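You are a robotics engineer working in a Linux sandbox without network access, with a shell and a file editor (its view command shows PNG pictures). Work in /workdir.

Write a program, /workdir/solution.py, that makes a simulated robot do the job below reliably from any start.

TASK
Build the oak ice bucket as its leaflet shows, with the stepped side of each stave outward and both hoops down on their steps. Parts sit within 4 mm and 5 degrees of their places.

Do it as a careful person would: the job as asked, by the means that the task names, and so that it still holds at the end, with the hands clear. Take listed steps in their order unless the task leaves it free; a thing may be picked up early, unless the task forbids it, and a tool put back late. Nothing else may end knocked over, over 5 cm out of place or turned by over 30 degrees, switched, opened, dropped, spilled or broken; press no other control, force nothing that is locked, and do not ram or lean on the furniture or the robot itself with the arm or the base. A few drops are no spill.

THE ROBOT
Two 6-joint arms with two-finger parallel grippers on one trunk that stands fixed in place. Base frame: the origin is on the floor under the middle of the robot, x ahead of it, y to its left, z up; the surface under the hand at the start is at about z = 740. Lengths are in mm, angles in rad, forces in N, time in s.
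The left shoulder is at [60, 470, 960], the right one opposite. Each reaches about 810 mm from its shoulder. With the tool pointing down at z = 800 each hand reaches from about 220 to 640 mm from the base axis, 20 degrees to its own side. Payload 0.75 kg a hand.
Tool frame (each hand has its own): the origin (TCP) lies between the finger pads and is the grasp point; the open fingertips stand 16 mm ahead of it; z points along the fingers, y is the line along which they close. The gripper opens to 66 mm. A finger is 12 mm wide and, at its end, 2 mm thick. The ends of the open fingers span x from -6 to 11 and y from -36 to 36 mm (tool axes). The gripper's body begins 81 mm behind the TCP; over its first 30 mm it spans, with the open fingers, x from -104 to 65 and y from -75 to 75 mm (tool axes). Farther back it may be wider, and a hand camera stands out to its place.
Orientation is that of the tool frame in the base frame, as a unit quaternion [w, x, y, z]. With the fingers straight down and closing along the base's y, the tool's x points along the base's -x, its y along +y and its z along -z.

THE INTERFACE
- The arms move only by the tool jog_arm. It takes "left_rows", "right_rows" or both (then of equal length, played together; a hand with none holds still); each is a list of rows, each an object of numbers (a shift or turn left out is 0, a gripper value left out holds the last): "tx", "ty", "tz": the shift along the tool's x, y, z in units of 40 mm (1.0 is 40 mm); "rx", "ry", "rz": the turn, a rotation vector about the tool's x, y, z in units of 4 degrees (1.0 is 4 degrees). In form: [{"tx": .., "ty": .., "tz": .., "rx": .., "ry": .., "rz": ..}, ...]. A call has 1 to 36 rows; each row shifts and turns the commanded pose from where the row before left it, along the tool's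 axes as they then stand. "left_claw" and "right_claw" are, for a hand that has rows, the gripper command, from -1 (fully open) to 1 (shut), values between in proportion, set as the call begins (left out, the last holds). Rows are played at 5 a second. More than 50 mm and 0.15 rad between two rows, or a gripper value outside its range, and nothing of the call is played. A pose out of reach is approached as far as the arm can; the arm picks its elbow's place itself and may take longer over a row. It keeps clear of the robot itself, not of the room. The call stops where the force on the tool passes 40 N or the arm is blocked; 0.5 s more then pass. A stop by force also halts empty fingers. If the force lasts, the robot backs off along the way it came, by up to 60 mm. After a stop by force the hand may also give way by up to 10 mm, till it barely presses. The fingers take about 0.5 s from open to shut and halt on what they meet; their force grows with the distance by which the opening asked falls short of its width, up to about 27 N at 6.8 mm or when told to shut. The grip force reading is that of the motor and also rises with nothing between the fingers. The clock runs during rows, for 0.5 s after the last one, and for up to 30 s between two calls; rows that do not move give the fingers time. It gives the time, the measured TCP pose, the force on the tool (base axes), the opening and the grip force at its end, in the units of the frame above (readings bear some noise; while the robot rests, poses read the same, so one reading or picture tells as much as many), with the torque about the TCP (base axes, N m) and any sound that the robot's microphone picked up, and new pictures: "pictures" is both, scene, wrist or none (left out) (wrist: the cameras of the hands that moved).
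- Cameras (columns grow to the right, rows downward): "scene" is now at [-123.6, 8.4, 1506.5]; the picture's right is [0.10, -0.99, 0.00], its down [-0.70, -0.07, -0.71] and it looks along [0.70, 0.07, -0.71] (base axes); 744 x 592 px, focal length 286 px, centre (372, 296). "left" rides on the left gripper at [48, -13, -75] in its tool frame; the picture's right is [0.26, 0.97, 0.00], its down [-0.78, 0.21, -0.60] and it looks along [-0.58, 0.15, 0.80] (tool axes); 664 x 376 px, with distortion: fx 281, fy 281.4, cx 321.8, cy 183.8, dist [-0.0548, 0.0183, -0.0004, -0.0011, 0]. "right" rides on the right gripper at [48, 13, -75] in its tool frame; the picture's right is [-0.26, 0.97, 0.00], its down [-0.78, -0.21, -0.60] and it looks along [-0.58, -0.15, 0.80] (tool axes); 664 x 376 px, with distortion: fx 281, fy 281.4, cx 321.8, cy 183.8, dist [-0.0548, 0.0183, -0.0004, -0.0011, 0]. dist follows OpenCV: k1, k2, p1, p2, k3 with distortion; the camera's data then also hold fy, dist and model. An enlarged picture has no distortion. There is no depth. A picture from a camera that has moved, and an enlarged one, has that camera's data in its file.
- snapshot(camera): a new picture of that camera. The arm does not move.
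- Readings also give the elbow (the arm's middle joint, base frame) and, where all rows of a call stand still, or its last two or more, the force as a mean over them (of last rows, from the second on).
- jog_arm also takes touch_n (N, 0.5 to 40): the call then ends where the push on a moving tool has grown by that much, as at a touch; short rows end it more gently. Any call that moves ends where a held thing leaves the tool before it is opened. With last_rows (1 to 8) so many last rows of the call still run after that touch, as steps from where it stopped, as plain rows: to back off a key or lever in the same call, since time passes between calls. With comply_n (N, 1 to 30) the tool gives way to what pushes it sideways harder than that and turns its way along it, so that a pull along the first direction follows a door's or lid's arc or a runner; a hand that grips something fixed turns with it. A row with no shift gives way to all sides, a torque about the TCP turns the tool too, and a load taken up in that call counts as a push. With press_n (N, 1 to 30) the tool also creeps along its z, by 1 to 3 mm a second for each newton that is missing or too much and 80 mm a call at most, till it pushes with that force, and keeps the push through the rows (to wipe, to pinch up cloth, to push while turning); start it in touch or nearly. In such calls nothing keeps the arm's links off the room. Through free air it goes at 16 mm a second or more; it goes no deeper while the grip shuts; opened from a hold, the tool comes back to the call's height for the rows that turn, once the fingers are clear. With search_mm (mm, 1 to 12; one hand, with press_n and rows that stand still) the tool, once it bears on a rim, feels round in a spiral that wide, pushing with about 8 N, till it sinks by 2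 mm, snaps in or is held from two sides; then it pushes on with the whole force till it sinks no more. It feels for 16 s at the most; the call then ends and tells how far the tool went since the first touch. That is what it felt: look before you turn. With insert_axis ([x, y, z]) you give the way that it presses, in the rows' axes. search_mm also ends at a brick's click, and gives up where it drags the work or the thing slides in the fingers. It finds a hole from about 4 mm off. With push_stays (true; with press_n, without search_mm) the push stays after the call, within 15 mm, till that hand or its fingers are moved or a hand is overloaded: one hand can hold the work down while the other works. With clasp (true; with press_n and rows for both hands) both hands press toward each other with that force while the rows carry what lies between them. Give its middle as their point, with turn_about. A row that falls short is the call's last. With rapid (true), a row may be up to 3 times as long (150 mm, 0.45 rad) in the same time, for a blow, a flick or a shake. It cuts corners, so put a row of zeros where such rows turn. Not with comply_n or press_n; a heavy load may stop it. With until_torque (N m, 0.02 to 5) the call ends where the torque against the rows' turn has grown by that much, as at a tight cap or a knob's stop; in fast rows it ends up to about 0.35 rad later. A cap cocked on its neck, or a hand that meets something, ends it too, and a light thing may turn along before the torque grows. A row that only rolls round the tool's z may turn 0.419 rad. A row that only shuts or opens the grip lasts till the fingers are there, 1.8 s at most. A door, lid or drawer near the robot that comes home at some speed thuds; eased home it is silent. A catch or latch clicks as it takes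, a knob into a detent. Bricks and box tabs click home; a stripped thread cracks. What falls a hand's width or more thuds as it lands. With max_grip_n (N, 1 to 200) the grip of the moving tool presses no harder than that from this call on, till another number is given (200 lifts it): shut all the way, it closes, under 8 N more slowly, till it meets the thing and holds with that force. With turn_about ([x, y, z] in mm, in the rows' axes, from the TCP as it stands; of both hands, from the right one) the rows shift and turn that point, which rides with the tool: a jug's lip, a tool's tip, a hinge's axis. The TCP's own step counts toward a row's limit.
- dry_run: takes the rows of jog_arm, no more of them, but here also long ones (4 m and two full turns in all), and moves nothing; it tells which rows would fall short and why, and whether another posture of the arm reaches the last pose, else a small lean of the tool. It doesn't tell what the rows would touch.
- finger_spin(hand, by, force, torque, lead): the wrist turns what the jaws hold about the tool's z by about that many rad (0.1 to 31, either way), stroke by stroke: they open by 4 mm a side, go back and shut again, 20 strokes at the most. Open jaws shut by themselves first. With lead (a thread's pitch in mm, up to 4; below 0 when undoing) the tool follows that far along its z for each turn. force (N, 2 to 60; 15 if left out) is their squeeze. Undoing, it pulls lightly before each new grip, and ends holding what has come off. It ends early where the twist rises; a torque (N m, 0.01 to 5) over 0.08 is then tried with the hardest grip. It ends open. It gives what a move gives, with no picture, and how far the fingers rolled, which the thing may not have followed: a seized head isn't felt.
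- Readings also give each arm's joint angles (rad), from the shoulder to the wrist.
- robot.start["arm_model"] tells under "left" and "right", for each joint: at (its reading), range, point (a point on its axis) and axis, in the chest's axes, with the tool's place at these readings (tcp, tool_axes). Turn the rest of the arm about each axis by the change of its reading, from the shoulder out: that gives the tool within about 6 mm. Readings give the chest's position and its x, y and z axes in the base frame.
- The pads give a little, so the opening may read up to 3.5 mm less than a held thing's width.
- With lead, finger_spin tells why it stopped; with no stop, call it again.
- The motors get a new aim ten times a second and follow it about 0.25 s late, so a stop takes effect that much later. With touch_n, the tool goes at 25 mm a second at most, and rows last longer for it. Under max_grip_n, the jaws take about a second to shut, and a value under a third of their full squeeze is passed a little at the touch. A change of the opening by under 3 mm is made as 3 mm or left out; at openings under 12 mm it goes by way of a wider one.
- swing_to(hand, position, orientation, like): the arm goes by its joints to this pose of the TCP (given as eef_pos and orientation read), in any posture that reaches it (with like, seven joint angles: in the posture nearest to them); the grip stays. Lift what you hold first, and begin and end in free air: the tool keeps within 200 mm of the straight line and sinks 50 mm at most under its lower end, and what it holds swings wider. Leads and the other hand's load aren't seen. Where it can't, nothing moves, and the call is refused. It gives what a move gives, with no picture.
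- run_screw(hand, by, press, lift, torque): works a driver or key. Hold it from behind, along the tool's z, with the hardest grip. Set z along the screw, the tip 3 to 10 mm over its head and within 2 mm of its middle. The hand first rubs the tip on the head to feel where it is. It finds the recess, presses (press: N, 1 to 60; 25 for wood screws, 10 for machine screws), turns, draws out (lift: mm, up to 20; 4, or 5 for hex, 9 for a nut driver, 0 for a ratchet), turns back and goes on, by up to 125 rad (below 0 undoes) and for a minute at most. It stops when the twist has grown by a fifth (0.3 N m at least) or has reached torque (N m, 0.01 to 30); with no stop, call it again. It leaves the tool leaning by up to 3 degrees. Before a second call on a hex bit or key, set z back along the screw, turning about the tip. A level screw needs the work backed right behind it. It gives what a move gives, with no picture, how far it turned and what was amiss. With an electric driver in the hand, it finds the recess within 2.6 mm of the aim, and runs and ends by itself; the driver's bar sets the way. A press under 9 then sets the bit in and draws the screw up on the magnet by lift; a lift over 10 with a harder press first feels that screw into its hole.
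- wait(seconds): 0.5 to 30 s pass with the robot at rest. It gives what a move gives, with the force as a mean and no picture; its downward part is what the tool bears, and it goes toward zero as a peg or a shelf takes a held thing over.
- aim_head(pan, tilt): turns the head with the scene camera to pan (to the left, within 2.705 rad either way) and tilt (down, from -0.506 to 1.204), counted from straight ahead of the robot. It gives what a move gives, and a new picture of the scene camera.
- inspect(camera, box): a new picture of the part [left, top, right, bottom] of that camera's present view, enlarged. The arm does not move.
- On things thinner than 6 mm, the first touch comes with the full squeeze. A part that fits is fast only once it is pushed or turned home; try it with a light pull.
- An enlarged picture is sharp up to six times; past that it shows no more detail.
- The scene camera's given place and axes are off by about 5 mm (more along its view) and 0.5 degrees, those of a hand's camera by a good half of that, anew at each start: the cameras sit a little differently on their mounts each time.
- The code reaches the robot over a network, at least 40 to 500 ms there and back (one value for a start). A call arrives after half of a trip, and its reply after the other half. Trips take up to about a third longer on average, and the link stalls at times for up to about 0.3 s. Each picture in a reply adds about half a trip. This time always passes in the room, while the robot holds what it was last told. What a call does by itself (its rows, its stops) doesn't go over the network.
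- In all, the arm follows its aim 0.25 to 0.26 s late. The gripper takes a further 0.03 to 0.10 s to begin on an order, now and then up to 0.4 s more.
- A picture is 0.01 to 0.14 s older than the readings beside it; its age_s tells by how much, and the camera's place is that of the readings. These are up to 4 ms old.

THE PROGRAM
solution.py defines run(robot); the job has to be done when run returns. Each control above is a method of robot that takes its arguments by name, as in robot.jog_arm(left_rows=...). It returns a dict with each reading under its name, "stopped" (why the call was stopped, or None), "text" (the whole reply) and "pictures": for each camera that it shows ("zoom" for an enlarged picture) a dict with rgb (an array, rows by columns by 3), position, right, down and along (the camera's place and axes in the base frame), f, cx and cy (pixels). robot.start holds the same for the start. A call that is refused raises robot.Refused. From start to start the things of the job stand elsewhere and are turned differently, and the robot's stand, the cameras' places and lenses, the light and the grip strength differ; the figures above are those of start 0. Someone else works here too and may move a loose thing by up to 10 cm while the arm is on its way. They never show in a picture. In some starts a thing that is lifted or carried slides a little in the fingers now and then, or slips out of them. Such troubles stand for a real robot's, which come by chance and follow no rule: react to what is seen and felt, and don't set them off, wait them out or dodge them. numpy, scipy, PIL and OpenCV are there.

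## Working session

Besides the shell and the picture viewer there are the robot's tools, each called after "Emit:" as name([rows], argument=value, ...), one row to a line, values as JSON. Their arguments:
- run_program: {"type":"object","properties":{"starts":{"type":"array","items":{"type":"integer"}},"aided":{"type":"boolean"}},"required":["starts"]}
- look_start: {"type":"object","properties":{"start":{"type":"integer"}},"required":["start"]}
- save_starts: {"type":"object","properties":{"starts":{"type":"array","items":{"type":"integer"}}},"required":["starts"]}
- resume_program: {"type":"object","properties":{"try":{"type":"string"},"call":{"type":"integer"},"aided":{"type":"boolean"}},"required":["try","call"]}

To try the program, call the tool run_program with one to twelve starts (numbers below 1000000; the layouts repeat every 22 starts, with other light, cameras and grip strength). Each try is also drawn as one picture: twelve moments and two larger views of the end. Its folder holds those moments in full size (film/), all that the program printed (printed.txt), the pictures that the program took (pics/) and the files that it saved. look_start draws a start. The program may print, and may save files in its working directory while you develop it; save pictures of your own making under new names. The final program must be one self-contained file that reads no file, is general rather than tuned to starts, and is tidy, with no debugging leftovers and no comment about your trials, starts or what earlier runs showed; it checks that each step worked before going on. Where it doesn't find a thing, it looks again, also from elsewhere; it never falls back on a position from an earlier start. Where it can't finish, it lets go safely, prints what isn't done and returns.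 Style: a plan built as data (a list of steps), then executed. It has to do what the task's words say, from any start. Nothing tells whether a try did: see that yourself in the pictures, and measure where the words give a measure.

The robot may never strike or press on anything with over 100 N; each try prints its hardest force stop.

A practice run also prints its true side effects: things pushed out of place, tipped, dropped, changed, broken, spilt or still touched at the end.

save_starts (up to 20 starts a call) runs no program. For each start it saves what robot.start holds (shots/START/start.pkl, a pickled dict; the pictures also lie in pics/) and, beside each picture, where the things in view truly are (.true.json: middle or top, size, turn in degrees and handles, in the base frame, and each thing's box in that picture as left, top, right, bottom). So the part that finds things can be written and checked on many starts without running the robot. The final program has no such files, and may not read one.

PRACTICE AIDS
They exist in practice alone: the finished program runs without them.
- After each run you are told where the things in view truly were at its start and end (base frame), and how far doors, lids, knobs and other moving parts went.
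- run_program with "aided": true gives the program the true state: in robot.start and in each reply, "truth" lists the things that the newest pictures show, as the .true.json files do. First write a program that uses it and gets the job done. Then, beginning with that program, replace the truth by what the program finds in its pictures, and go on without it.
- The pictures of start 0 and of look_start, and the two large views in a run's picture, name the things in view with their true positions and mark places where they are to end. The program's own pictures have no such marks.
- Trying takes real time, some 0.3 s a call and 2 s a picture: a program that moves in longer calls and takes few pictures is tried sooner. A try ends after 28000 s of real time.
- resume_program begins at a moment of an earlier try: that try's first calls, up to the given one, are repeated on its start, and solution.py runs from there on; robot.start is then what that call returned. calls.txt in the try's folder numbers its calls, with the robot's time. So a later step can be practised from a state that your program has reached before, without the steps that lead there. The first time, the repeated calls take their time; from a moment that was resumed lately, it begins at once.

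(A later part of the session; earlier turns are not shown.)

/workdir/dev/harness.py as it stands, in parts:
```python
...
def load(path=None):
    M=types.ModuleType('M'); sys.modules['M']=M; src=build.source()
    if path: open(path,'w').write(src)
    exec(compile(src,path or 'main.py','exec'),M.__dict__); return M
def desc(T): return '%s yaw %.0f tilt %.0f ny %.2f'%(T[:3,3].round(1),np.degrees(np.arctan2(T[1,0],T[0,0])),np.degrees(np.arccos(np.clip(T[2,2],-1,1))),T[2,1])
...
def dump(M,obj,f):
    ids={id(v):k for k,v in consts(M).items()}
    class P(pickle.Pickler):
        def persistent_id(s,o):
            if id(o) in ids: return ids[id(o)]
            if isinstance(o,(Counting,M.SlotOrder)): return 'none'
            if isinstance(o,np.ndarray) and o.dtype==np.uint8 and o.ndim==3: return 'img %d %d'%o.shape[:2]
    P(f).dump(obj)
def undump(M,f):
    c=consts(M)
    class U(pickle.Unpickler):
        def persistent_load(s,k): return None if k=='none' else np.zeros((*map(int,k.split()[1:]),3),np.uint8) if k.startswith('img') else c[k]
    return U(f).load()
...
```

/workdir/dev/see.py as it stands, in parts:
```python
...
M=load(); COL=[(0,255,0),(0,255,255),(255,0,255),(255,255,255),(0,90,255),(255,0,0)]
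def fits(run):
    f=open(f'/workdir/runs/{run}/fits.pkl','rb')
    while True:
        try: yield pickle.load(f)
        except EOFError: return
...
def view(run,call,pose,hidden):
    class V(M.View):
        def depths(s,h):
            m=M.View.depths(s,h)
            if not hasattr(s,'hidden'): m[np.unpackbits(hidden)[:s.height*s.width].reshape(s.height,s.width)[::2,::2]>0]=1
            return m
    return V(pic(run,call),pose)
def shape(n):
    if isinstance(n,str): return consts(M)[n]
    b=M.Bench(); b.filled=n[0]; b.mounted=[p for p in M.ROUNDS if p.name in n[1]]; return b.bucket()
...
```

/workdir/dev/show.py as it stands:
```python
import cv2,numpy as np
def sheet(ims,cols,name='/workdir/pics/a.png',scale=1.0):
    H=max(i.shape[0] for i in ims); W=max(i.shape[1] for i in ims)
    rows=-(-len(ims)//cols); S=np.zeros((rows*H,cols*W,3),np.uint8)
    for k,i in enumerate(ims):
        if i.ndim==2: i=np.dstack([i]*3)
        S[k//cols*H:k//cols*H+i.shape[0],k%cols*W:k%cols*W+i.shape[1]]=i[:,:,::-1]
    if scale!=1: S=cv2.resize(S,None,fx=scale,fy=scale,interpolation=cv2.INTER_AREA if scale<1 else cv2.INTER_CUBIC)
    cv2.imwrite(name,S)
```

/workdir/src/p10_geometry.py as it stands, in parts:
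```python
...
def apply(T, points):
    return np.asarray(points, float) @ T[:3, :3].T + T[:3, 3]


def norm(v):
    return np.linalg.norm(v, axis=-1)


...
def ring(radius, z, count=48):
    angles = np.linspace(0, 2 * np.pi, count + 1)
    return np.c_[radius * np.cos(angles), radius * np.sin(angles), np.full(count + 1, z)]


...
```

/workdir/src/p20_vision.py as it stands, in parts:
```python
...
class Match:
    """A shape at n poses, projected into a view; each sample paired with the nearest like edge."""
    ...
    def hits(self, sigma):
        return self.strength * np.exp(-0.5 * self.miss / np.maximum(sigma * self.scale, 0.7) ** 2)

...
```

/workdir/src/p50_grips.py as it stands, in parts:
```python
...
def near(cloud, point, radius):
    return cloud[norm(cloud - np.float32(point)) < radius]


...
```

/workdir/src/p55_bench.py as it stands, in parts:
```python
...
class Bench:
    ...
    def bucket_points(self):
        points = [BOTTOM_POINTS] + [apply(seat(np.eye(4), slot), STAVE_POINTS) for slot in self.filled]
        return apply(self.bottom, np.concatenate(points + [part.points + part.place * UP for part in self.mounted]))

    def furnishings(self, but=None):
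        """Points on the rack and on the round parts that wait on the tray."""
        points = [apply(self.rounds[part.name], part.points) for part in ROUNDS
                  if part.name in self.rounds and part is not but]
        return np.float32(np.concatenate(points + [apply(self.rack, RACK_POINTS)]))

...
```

View /workdir/pics/a.png

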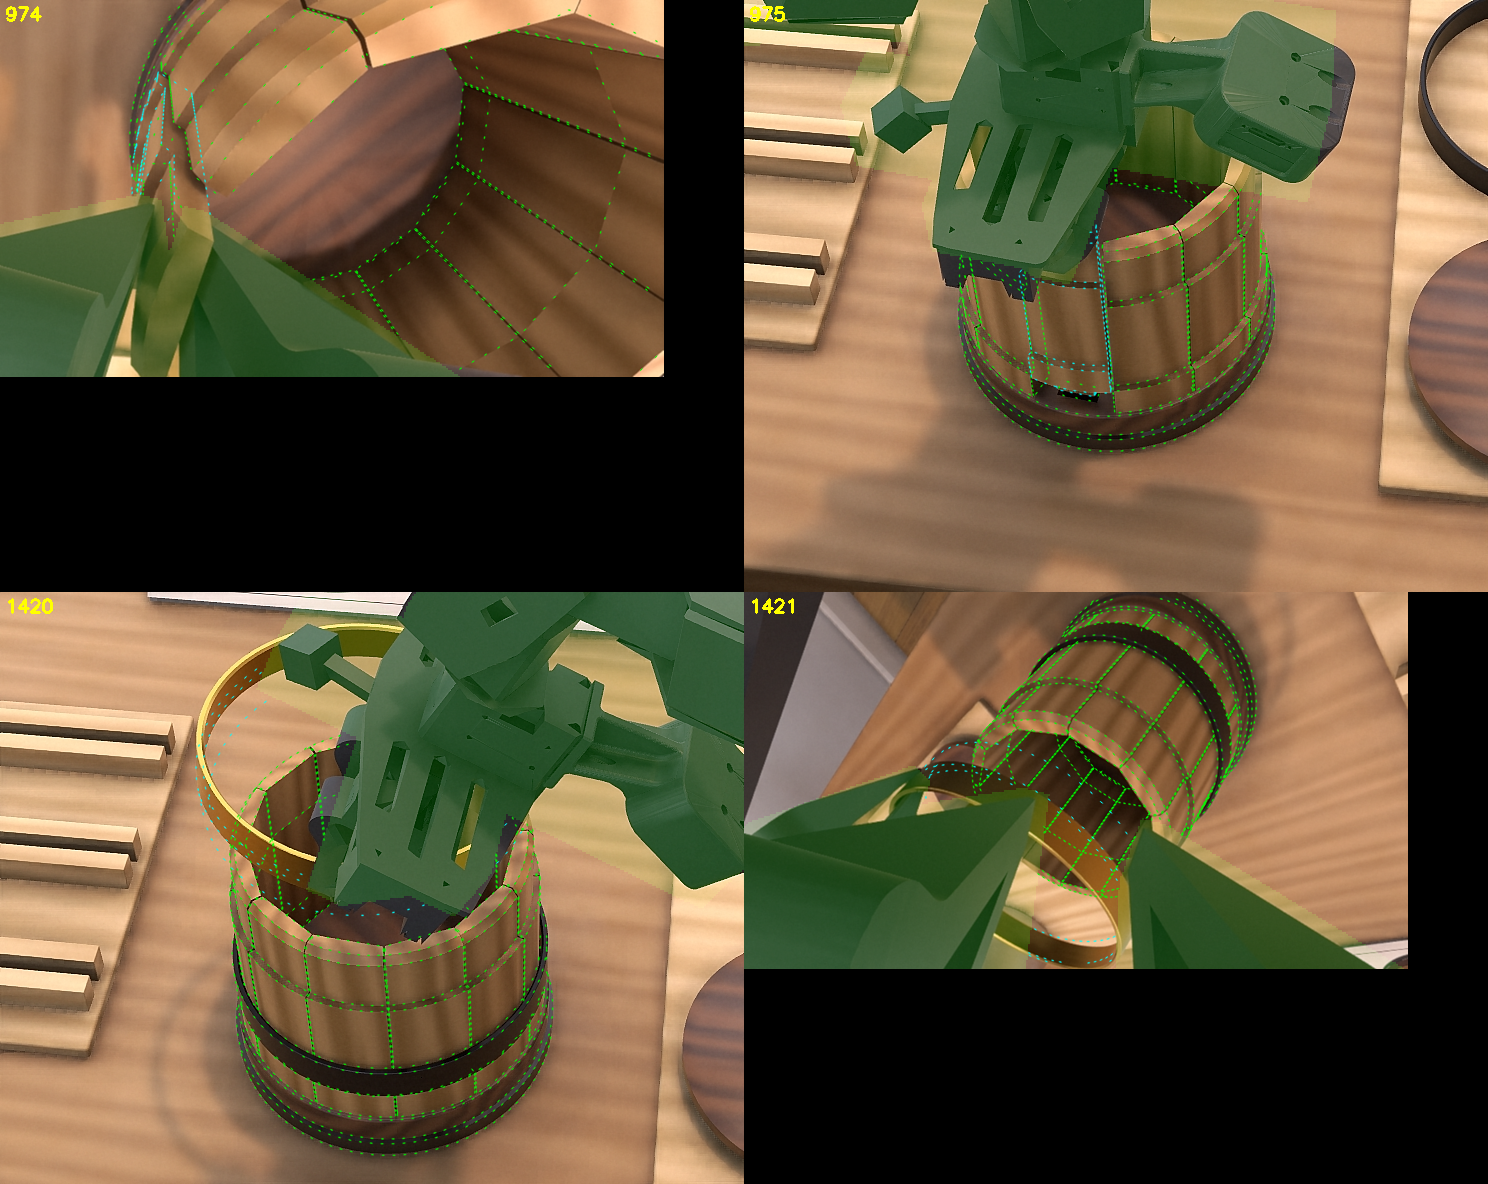

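```bash
cd /workdir; for k in 0 1 2 3 5 6 7 8 9; do echo -n "$k: "; awk '/=====/{printf "| "} /> seat_stave/{printf "%s%s:", substr($5,1,1),$6} /    at /{n++} /< line_up/{printf "%d",n; n=0} /< lower_in/{printf "%s ", substr($5,1,1); t=$2} /stands /{n=0}' runs/019_start$k/trace.txt | cut -c1-330; echo; done
```

```text
0: | | | | l0:4T | l1:8T | l2:5T | 

1: | | | | l10:3T | r9:10T | r8:5T | r7:7T | r6:5T | l11:4T | l0:6T | l1:11T l1:5T | l2:7T | r3:4T | r4:9T | 

2: | | | | l2:6T | l1:5T | l3:4T | l4:3T | l5:4T | l6:4T | l7:6T | l8:6T | l9:7T l9:10T | l10:4T | r11:8T | l0:5F 6F 5F 5F l0:4F 4F 4F 4F l0:5F 4F 5F 5F l0:4F 4F 8F 6T | 0T | 0T | 0T | 

3: | | | | l2:7T | r1:8T | r0:5T | r11:4T | r10:4T | r9:7T | r8:3T | r7:3T | r6:5T | r5:9T | l3:3T | r4:3T | 0T | 0T | 0T | 0T | 

5: | | | | l1:4T | r0:4T | r11:6T | r10:6T | r9:4T | r8:4T | r7:4T | l2:5T | l3:8T | l4:7T | r5:6T | r6:7T | 0T | 0T | 0T | 0T | 

6: | | | | l9:7T | l10:6T | l11:5T | r8:6T | r7:10F 8F 6F 9F r7:8F 8F 7F 7F r7:5F 4T | r6:5T | r5:4T | r4:4T | r3:5T | r0:10T | r1:11T | r2:10T 

7: | | | | l9:5T | l10:4T | l11:4T | r8:8T | r7:4T | r6:8T | l0:4T | r1:10T | r2:7T | r5:6T | r4:6T | r3:4F 9F 5T | 0T | 0T | 0T | 0T | 

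8: | | | | l1:4T | l2:8T | r0:5T | r11:3T | r10:7T | r9:4T | l3:6T | r4:5T | r5:3T | r8:3T | 

9: | | | | r0:8T | r11:4T | l1:3F 6T | l2:8T | r10:10T | r9:8T | r8:4T | r7:4T | r6:7T | r3:9T | r4:7T | r5:6T | 0T | 0T | 0T | 0T | 
```

```bash
cd /workdir/dev; cat t_pick.py evaldet.py; ls ../runs | grep -E "^01[25]" | tr '\n' ' '; ls ../shots; python -c "
import json;d=json.load(open('/workdir/shots/16/pics/000_scene.true.json'));print(str(d)[:900])"
```

```text
from evaldet import *
for s in map(int,sys.argv[1:]):
    V,R,F,J=case(s,[0,1,2]); L,M,X=pickle.load(open(f'/workdir/runs/015_start{s}/log.pkl','rb')); B=X['B']
    st=pickle.load(open('/workdir/shots/0/start.pkl','rb')); arms=[Arm(n,st) for n in SIDE]
    good=[T for (T,_),j in zip(F,J) if j[0]]
    out=[]
    for T in good:
        cloud=np.float32(np.concatenate([apply(R,RACK_POINTS),surface(BOTTOM.placed(B))]+[apply(P,STAVE_POINTS) for P in good if P is not T]))
        t=time.time(); g=None
        for a in arms: g=pick_grip(a,T,cloud,limit=g.cost if g else 14) or g
        out.append(('%.1f%s'%(g.cost,g.arm.name[0]) if g else 'NONE '+desc(T))+'(%.1fs)'%(time.time()-t))
    print('   ',' '.join(out))
from exp import *
cv2.setNumThreads(1)
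def judge(T,tr,off):
    c=apply(T,[0,2.5,0])-off; t=min(tr,key=lambda t:norm(c-t['centre'])); d=norm(c-t['centre'])
    tilt=np.degrees(np.arccos(T[2,2])); yaw=(np.degrees(heading(-T[:,0]))-t['yaw']+180)%360-180
    return d<5 and abs(tilt-t['tilt'])<6 and (abs(yaw)<10 or abs(T[2,0])>.85),d,tr.index(t)
def case(s,use):
    L,M,X=pickle.load(open(f'/workdir/runs/015_start{s}/log.pkl','rb')); B=X['B']
    tr=[t for t in X['truth'] if t['name']=='oak stave']; off=B[:3,3]-np.array(X['truth'][0]['centre'])-[0,0,13]
    V=[logview(L[0])]+[logview(l) for l in L if l['tag']=='wrist']; V=[V[i] for i in use]; t=time.time()
    R,rs=find_rack(V),0; t1=time.time()
    W=[v.besides(RACK,R).besides(BOTTOM,B) for v in V]
    F=find_staves(W,lambda P:(P[:,0]>220)&(P[:,0]<800)&(P[:,1]>B[1,3]-30)&(P[:,1]<620),np.float32(np.r_[apply(R,RACK_POINTS),surface(BOTTOM.placed(B))]),least=40*len(V))
    J=[judge(T,tr,off) for T,_ in F]
    print(s,'rack',desc(R)[:28],int(rs),'%.1f %.1fs'%(t1-t,time.time()-t1),sum(j[0] for j in J),'/',len(tr),' '.join('%d%s'%(f[1],'' if j[0] else '!%d'%j[1]) for f,j in zip(F,J)),flush=True)
    return V,R,F,J
if __name__=='__main__':
    use=[int(c) for c in sys.argv[1]]; ims=[]
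    for s in map(int,sys.argv[2:]):
        V,R,F,J=case(s,use); ims+=[draw(v,[(STAVE,T) for T,_ in F]+[(RACK,R)],labels=[int(p) for _,p in F]+['']) for v in V[:2]]
    sheet(ims[:4],2)
012_start12 015_start0 015_start1 015_start10 015_start16 015_start18 015_start2 015_start3 015_start5 015_start6 015_start7 0
1
10
11
12
13
14
15
16
17
18
19
2
3
4
5
6
7
8
9
{'time_s': 0.0, 'things': [{'name': 'bucket bottom', 'centre': [590.0, -92.0, 753.0], 'size': [152.0, 152.0, 26.0], 'yaw': -124.0, 'tilt': 0, 'foot_top_z': [740.0, 766.0], 'box': [334, 303, 377, 338]}, {'name': 'oak stave', 'centre': [376.0, 258.0, 747.0], 'size': [36.0, 15.0, 124.0], 'yaw': -15.0, 'tilt': 93, 'foot_top_z': [734.0, 760.0], 'box': [223, 384, 269, 399]}, {'name': 'oak stave', 'centre': [473.0, 283.0, 752.0], 'size': [36.0, 15.0, 124.0], 'yaw': -4.0, 'tilt': 84, 'foot_top_z': [737.0, 767.0], 'box': [220, 356, 262, 371]}, {'name': 'oak stave', 'centre': [618.0, 203.0, 766.0], 'size': [36.0, 15.0, 124.0], 'yaw': -120.0, 'tilt': 105, 'foot_top_z': [739.0, 792.0], 'box': [256, 317, 285, 334]}, {'name': 'oak stave', 'centre': [464.0, 318.0, 760.0], 'size': [36.0, 15.0, 124.0], 'yaw': -91.0, 'tilt': 94, 'foot_top_z': [746.0, 774.0], 'box': [218, 348, 237, 386]}, {'name': 'oak sta
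```

```bash
cd /workdir/dev; python t_pick.py 0 1 2 3 5 6 7 10 16 18 2>&1 | sed 's/([0-9.]*s)//g' | cut -c1-330
```

```text
0 rack [565.4 274.4 740. ] yaw -0 t 0 0.3 2.8s 10 / 12 959 956 764 688 708 658 607 615 552 471 462!8 200!236 130!73 145!36
    2.9l NONE [655.7 100.6 745.7] yaw 30 tilt 89 ny 1.00 0.3l 0.0l 7.1l 0.9l 0.0l 4.9l 0.1l 1.0l
1 rack [509.3 322.  740. ] yaw -0 t 0 0.3 3.0s 11 / 12 1091 863 666 670 594 571 543 515 429 535 319 198!148 233!126
    0.4l 0.0l 0.1l 1.6l 1.1l 0.9l 6.2l 1.8l 4.7l 5.6l 0.7l
2 rack [456.4 373.9 740. ] yaw 1 ti 0 0.3 2.7s 8 / 12 1238 1036 1015 833 762 776 711 528!6 475 441!28 237!123
    0.9l 4.9l 0.3l 0.0l 0.0l 0.2l 0.3l 5.4l
3 rack [461.8 216.6 740. ] yaw -0 t 0 0.3 2.4s 10 / 12 1018 685 659 632 619 544 505 593 451 646 193!166 227!92
    0.7l 5.8l 0.6l 0.3l 0.3l 0.0l 1.1l 2.3l 11.5l 2.3l
5 rack [510.9 270.4 740. ] yaw -0 t 0 0.3 2.8s 11 / 12 964 962 911 868 758 675 600 573 547 647 414 169!91 188!158
    0.6l 0.0l 0.4l 0.7l 0.3l 7.0l 5.1l 1.1l 0.3l 0.0l 3.8l
6 rack [513.1 269.2 740. ] yaw -0 t 0 0.3 3.0s 12 / 12 1240 970 898 901 847 797 800 772 744 637 606 522 214!77
    0.3l 5.6l 1.6l 0.0l 4.1l 0.3l 0.2l 0.1l 1.2l 0.3l 4.5l 9.1l
7 rack [516.4 267.3 740. ] yaw -0 t 0 0.4 3.3s 12 / 12 1191 1085 1036 1023 876 916 796 786 791 720 659 574 187!163 162!202 144!90 134!188
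    0.4l 0.0l 0.1l 1.5l 6.4l 1.8l 5.7l 0.8l 0.0l 0.0l 0.3l 1.9l
10 rack [553.4 276.  740. ] yaw 3 ti 0 0.3 2.8s 10 / 12 1392 1105 995 904 807 688 674 642 646 418 226!194 135!165
    0.3l 2.1l 0.5l 0.4l 6.0l 0.9l 0.0l 0.0l 9.1l 2.4l
16 rack [510.5 173.2 740. ] yaw 0 ti 0 0.3 2.6s 11 / 12 1175 1139 1131 982 848 835 811 789 707 655 489 143!91 164!159 159!109 124!139
    0.0l 0.0l 0.5l NONE [633.9  39.5 745.1] yaw 103 tilt 90 ny 1.00 5.3l 0.7l 0.4l 1.0l 7.7l NONE [548.3 218.6 753.5] yaw -174 tilt 90 ny 1.00 0.9l
18 rack [564.  212.7 740. ] yaw -3 t 0 0.3 3.0s 12 / 12 1183 1184 1142 975 757 687 671 642 581 577 559 523 224!139
    1.1l 0.1l 1.2l 0.1l 4.3l 0.6l 0.5l 0.7l 8.9l 1.3l 1.4l 10.3l
```

```bash
cd /workdir; python - <<'E'
import json
for s in range(20):
    d=json.load(open(f'/workdir/shots/{s}/pics/000_scene.true.json'))['things']
    b=d[0]['centre']; st=[t for t in d if t['name']=='oak stave']
    far=[(t['centre'],t['yaw'],t['tilt']) for t in st if ((t['centre'][0]-60)**2+(t['centre'][1]-470)**2)**.5>640 or t['centre'][0]<290 or t['centre'][1]<b[1]+115]
    print(s,len(st),b[:2],' '.join('(%d,%d,%d y%d t%d)'%(*c,y,t) for c,y,t in far))
print(set(t['name'] for t in d))
E
```

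```text
0 12 [526.0, 29.0] (650,97,747 y-149 t90)
1 12 [555.0, 77.0] 
2 12 [439.0, 112.0] (307,225,756 y139 t90)
3 12 [520.0, -19.0] (277,199,746 y-108 t93) (402,45,746 y24 t93)
4 12 [483.0, -72.0] (458,32,752 y-69 t87) (581,10,747 y-133 t90) (562,53,757 y-51 t79)
5 12 [564.0, 45.0] 
6 12 [552.0, 23.0] (652,101,746 y18 t93)
7 12 [520.0, 15.0] (674,153,751 y-103 t93)
8 12 [414.0, -19.0] (281,260,746 y-57 t93) (422,82,747 y90 t90) (274,184,746 y-76 t93) (548,58,747 y105 t90)
9 12 [408.0, 8.0] 
10 12 [551.0, 31.0] (650,201,768 y86 t90) (691,114,746 y37 t93)
11 12 [414.0, 78.0] (283,288,747 y21 t90) (627,178,746 y57 t93)
12 12 [383.0, 40.0] (277,351,746 y-95 t93) (581,149,747 y120 t93)
13 12 [416.0, 30.0] (269,259,746 y-95 t93) (623,117,746 y53 t93)
14 12 [436.0, -28.0] (626,105,750 y151 t93)
15 12 [381.0, 74.0] (287,306,747 y89 t90)
16 12 [590.0, -92.0] (632,36,747 y-78 t90)
17 12 [463.0, 27.0] (287,241,747 y165 t90)
18 12 [524.0, -18.0] (672,174,765 y-94 t106)
19 12 [417.0, 113.0] (363,196,747 y140 t90) (289,402,746 y-78 t93) (450,206,762 y-38 t72)
{'steel liner', 'oak stave', 'bucket bottom', 'brass hoop', 'black hoop'}
```

```bash
cd /workdir/dev; cat > t_cross.py <<'E'
from see import *
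cross=np.abs(M.STAVE.tangents[:,2])<0.7
def feats(views,T):
    ms=[M.Match(v,M.STAVE,T[None]) for v in views]
    out=[]
    for sel in (~cross,cross):
        out+= [sum((m.length*m.hits(.5))[0,sel].sum() for m in ms)/(20+sum(m.length[0,sel].sum() for m in ms))]
    sc=0
    for m in ms:
        chance = np.minimum(m.view.density[m.cell] * 2.5 * np.maximum(.4 * m.scale, 0.7) + 0.06, 1)
        sc+=(m.length*np.log(.45+.55*m.hits(.4)/chance))[0,cross].sum()
    return out+[sc,sum(m.length[0,cross].sum() for m in ms)]
if __name__=='__main__':
  rows=[]
  for k in (0,1,2,3,5,6,7,8,9):
    run=f'019_start{k}'; tr=[l.split() for l in open(f'/workdir/runs/{run}/trace.txt')]
    for f in fits(run):
        if f['who']=='take_stave':
            c=f['views'][0][0]; nxt=next((l for l in tr if l and l[0].isdigit() and int(l[0])>=c and l[2] in('shut','PRINT')),None)
            ok=nxt[2]=='shut' and float(nxt[4])>2.5
            rows.append((ok,k,c,f['share'],*feats([view(run,*f['views'][0])],f['T']),f['T'][:3,3].round()))
  pickle.dump(rows,open('/tmp/rows.pkl','wb'))
  T=[r for r in rows if r[0]]; F=[r for r in rows if not r[0]]
  print(len(T),len(F))
  for r in sorted(T,key=lambda r:r[5])[:10]: print('T',r[1],r[2],'%.2f long %.2f cross %.2f sc %.0f len %.0f'%r[3:8],r[8])
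  for r in sorted(F,key=lambda r:-r[5])[:14]: print('F',r[1],r[2],'%.2f long %.2f cross %.2f sc %.0f len %.0f'%r[3:8],r[8])
E
python t_cross.py
```

```text
108 45
T 1 137 0.56 long 0.71 cross 0.26 sc -1 len 123 [489. 289. 774.]
T 3 173 0.66 long 0.80 cross 0.35 sc 48 len 124 [523. 258. 774.]
T 3 75 0.64 long 0.76 cross 0.39 sc 58 len 120 [402.  43. 748.]
T 7 831 0.64 long 0.83 cross 0.42 sc 42 len 99 [449. 131. 745.]
T 5 511 0.68 long 0.75 cross 0.42 sc 53 len 74 [601. 384. 758.]
T 2 772 0.76 long 0.85 cross 0.42 sc 34 len 39 [550. 503. 758.]
T 8 375 0.66 long 0.76 cross 0.44 sc 53 len 99 [286. 260. 748.]
T 3 307 0.67 long 0.83 cross 0.45 sc 36 len 96 [465. 177. 779.]
T 5 860 0.59 long 0.65 cross 0.45 sc 83 len 100 [388. 328. 751.]
T 5 840 0.68 long 0.83 cross 0.46 sc 53 len 105 [412. 329. 765.]
F 1 1006 0.63 long 0.67 cross 0.52 sc 29 len 59 [216.  77. 767.]
F 1 1003 0.63 long 0.68 cross 0.52 sc 26 len 60 [215.  76. 768.]
F 1 1083 0.38 long 0.32 cross 0.48 sc 12 len 111 [456. 606. 770.]
F 8 757 0.52 long 0.60 cross 0.44 sc -5 len 186 [685.  -4. 754.]
F 8 810 0.53 long 0.59 cross 0.43 sc 36 len 103 [218. 236. 782.]
F 8 749 0.48 long 0.59 cross 0.38 sc -28 len 178 [679. -19. 757.]
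F 6 1074 0.38 long 0.37 cross 0.38 sc 9 len 119 [406. 557. 764.]
F 8 734 0.65 long 0.77 cross 0.37 sc 22 len 104 [217. 235. 780.]
F 8 828 0.47 long 0.53 cross 0.36 sc 16 len 94 [198. 251. 818.]
F 6 1115 0.37 long 0.40 cross 0.33 sc -6 len 84 [484. 709. 805.]
F 1 1000 0.55 long 0.62 cross 0.32 sc 5 len 60 [212.  73. 771.]
F 1 1038 0.51 long 0.62 cross 0.30 sc -4 len 118 [275. 513. 755.]
F 8 791 0.61 long 0.71 cross 0.30 sc 12 len 50 [210. 232. 792.]
F 8 731 0.63 long 0.72 cross 0.29 sc 2 len 60 [219. 234. 776.]
```

```bash
cd /workdir; python -c "
import cv2;im=cv2.imread('runs/019_start3/film.png');print(im.shape);h,w=im.shape[:2];cv2.imwrite('pics/a.png',im[int(h*.56):])"; for k in 0 1 2 3 5 6 7 8 9; do awk -v k=$k '/inhand/{gsub(/[\[\]]/," "); if(($8>25||$8<-25||$9>25||$9<-25||$10>25||$10<-25)) print k,$1,$4,$5,$6,$7,$8,$9,$10}' runs/019_start$k/trace.txt; done
```

```text
(1000, 1280, 3)
0 488 0.14 37.3 -39.1 -8.8 10.4 -37.9 105.1
6 1351 0.37 12.4 30.4 33.9 73.6 -16.1 -21.3
6 1363 0.37 7.3 -37.6 -5. 87.3 8.7 7.7
7 445 0.51 -1.8 6.1 2.2 -14.2 -166.5 6.2
7 451 0.50 5.8 4.5 -0.3 -67.1 -146.5 35.3
7 453 0.48 2.6 2.5 -7.1 -149.3 74.4 38.7
7 475 0.61 2.7 1.6 -2.7 -73.3 -17.7 -156.5
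8 877 0.33 -2.3 8.2 31.6 97.6 88. -112.3
8 879 0.37 3.1 -1.5 -3.4 116.9 93. 96.3
```

View /workdir/pics/a.png

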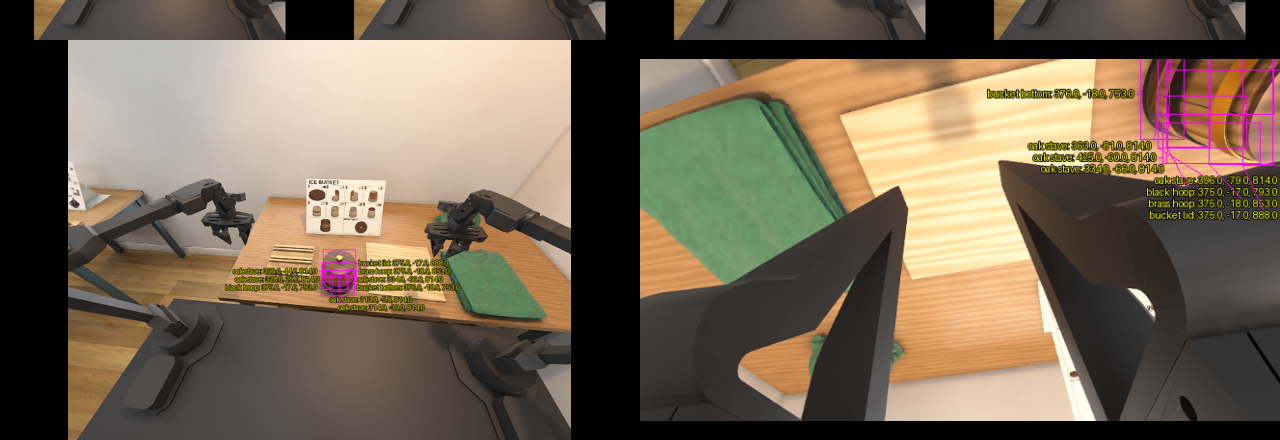

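```bash
cd /workdir; python -c "
import cv2,numpy as np
a=cv2.imread('start0/pics/000_scene.png')[220:440,130:560]; b=cv2.imread('runs/019_start3/film.png')[760:920,220:480]
a=cv2.resize(a,None,fx=2,fy=2,interpolation=cv2.INTER_CUBIC); b=cv2.resize(b,(715,440),interpolation=cv2.INTER_CUBIC)
cv2.imwrite('pics/a.png',np.hstack([a,b]))"
```

```text
(no output)
```

View /workdir/pics/a.png

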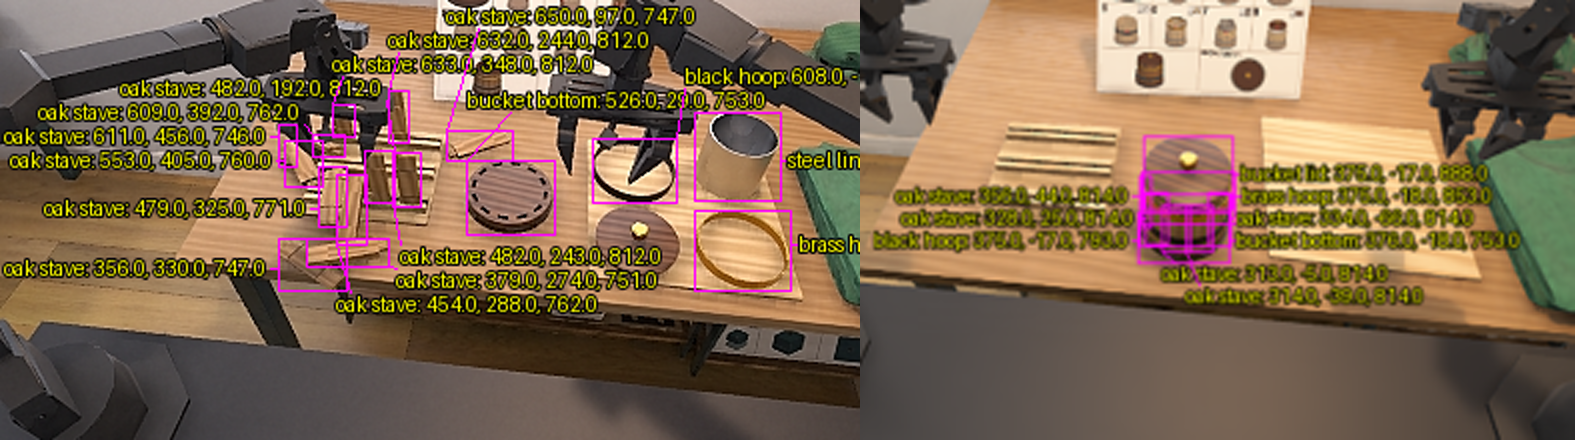

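```bash
cd /workdir/dev; cat > t_rests.py <<'E'
from see import *
globals().update({k:v for k,v in vars(M).items() if not k.startswith('__') and k not in('load','view','shape','pic')})
def rests(S, solids):
    points = apply(S, STAVE_POINTS)
    touching = points[:, 2] < min(points[:, 2].min(), TRAY_Z + 2) + 2.5
    touching |= cKDTree(near(solids, S[:3, 3], 75)).query(points, distance_upper_bound=5)[0] < 5
    reach = (points[touching] - apply(S, (0, 1, 0))) @ ring(1, 0, 12).T
    return reach.max(0, initial=-99).min() > -3
import collections
cnt=collections.Counter(); shares=[]
for k in (0,1,2,3,5,6,7,8,9):
    run=f'019_start{k}'; cks=sorted(int(c[:-4]) for c in os.listdir(f'/workdir/runs/{run}/ck')); S=[]
    for f in fits(run):
        if f['who']=='load_at_bucket': shares.append((round(f['share'],2),k,f['views'][0][0]))
        if f['who']!='survey': continue
        c=f['views'][-1][0]; ck=[x for x in cks if x>=c]
        if not ck: continue
        rig,bench,_=undump(M,open(f'/workdir/runs/{run}/ck/{ck[0]}.pkl','rb'))
        if len(bench.filled)<1: continue
        base=np.r_[bench.furnishings(),bench.bucket_points()]
        for n,(T,p) in enumerate(zip(f['T'],f['share'])):
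            sol=np.concatenate([base]+[apply(P,STAVE_POINTS) for P in f['T'] if P is not T]); S.append((T,p,rests(T,sol)))
    good=[T for T,p,r in S if p>400]
    for T,p,r in S:
        true=any(norm((T-G)[:3,3])<9 for G in good); cnt[true,bool(r),'hi' if p>400 else 'lo']+=1
        if not true and r and p>130 or true and not r and p<400: print(k,'true' if true else 'false',r,int(p),desc(T))
print(cnt); print(sorted(shares)[:25],len(shares))
E
python t_rests.py | cut -c1-400 | awk 'NR<45 || /Counter|^\[/'
```

```text
0 false True 339 [615.2 396.9 759.9] yaw 144 tilt 96 ny 0.82
0 false True 391 [612.5 395.5 762.7] yaw 144 tilt 96 ny 0.82
0 false True 316 [617.8 398.  757.1] yaw 145 tilt 96 ny 0.83
1 false True 308 [576.1 240.7 772.5] yaw 78 tilt 90 ny -1.00
1 false True 311 [526.9 322.4 768.7] yaw -159 tilt 82 ny 0.86
1 false True 136 [268.8 525.4 769.9] yaw -173 tilt 93 ny -0.47
1 false True 395 [529.5 323.  764.5] yaw -161 tilt 82 ny 0.86
1 false True 348 [578.4 241.2 770.2] yaw 79 tilt 90 ny -1.00
1 false True 188 [204.4 516.3 763.7] yaw -177 tilt 91 ny -0.41
1 false True 337 [575.  242.6 769. ] yaw 78 tilt 89 ny -1.00
1 false True 251 [528.7 324.1 764.5] yaw -161 tilt 82 ny 0.86
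1 false True 223 [579.5 242.  769. ] yaw 78 tilt 90 ny -1.00
1 false True 202 [578.3 240.9 770.2] yaw 78 tilt 90 ny -1.00
1 false True 351 [577.1 241.4 770.3] yaw 78 tilt 91 ny -1.00
1 false True 257 [529.6 323.  764.7] yaw -161 tilt 82 ny 0.86
1 false True 283 [577.8 241.1 771.1] yaw 78 tilt 90 ny -1.00
1 false True 201 [530.4 323.9 764.9] yaw -162 tilt 83 ny 0.83
1 false True 301 [527.6 322.7 768. ] yaw -165 tilt 85 ny 0.83
1 false True 202 [265.9 224.7 762.2] yaw -159 tilt 106 ny -0.76
1 false True 198 [202.6 513.9 767.9] yaw 179 tilt 90 ny -0.41
1 false True 381 [528.8 326.  768. ] yaw -159 tilt 80 ny 0.86
1 false True 235 [274.3 281.6 758.2] yaw 1 tilt 90 ny -0.48
1 false True 174 [263.3 522.9 779.9] yaw 134 tilt 67 ny -0.48
1 false True 234 [273.8 294.9 759.1] yaw -172 tilt 93 ny -0.48
1 false True 143 [273.3 506.2 761.8] yaw 179 tilt 90 ny -0.49
1 false True 132 [795.8 -88.1 766. ] yaw -4 tilt 90 ny -0.49
1 false True 197 [277.4 354.4 752.8] yaw -169 tilt 95 ny -0.48
1 false True 243 [268.9 515.  769.8] yaw -174 tilt 92 ny -0.48
2 true False 394 [633.7 259.4 765.8] yaw -93 tilt 65 ny -0.91
2 false True 264 [553.  307.3 767. ] yaw 80 tilt 110 ny 0.94
2 false True 202 [224.6 176.6 754.1] yaw -0 tilt 90 ny -0.43
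2 false True 353 [554.9 308.3 764.8] yaw 80 tilt 109 ny 0.94
2 false True 217 [209.4 240.6 774.9] yaw -126 tilt 76 ny 0.21
2 false True 141 [222.5 187.  759.4] yaw -8 tilt 94 ny -0.44
3 false True 386 [503.9 307.2 754.7] yaw 177 tilt 90 ny -1.00
3 false True 233 [504.2 306.4 756.9] yaw 177 tilt 90 ny -1.00
3 false True 272 [505.  306.9 755.4] yaw 177 tilt 90 ny -1.00
3 false True 346 [504.9 306.7 755.7] yaw 177 tilt 90 ny -1.00
3 false True 241 [214.8 279.9 772.4] yaw -144 tilt 84 ny 0.15
3 false True 292 [500.  305.5 759.4] yaw 177 tilt 90 ny -1.00
3 false True 315 [504.7 306.1 757.6] yaw 177 tilt 90 ny -1.00
3 false True 316 [501.9 305.  759. ] yaw 176 tilt 90 ny -1.00
3 false True 274 [215.  278.7 772. ] yaw -139 tilt 83 ny 0.16
3 false True 390 [337.4 193.3 750.9] yaw -178 tilt 93 ny -0.98
Counter({(True, True, 'hi'): 451, (False, False, 'lo'): 351, (False, True, 'lo'): 84, (True, True, 'lo'): 63, (True, False, 'hi'): 4, (True, False, 'lo'): 2})
[(np.float32(0.2), 2, 708), (np.float32(0.2), 6, 1349), (np.float32(0.27), 1, 728), (np.float32(0.31), 2, 1419), (np.float32(0.32), 2, 1432), (np.float32(0.35), 1, 826), (np.float32(0.37), 2, 1370), (np.float32(0.39), 6, 722), (np.float32(0.4), 2, 1346), (np.float32(0.41), 5, 719), (np.float32(0.41), 6, 1325), (np.float32(0.41), 7, 890), (np.float32(0.41), 9, 485), (np.float32(0.42), 3, 702), (np.
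```

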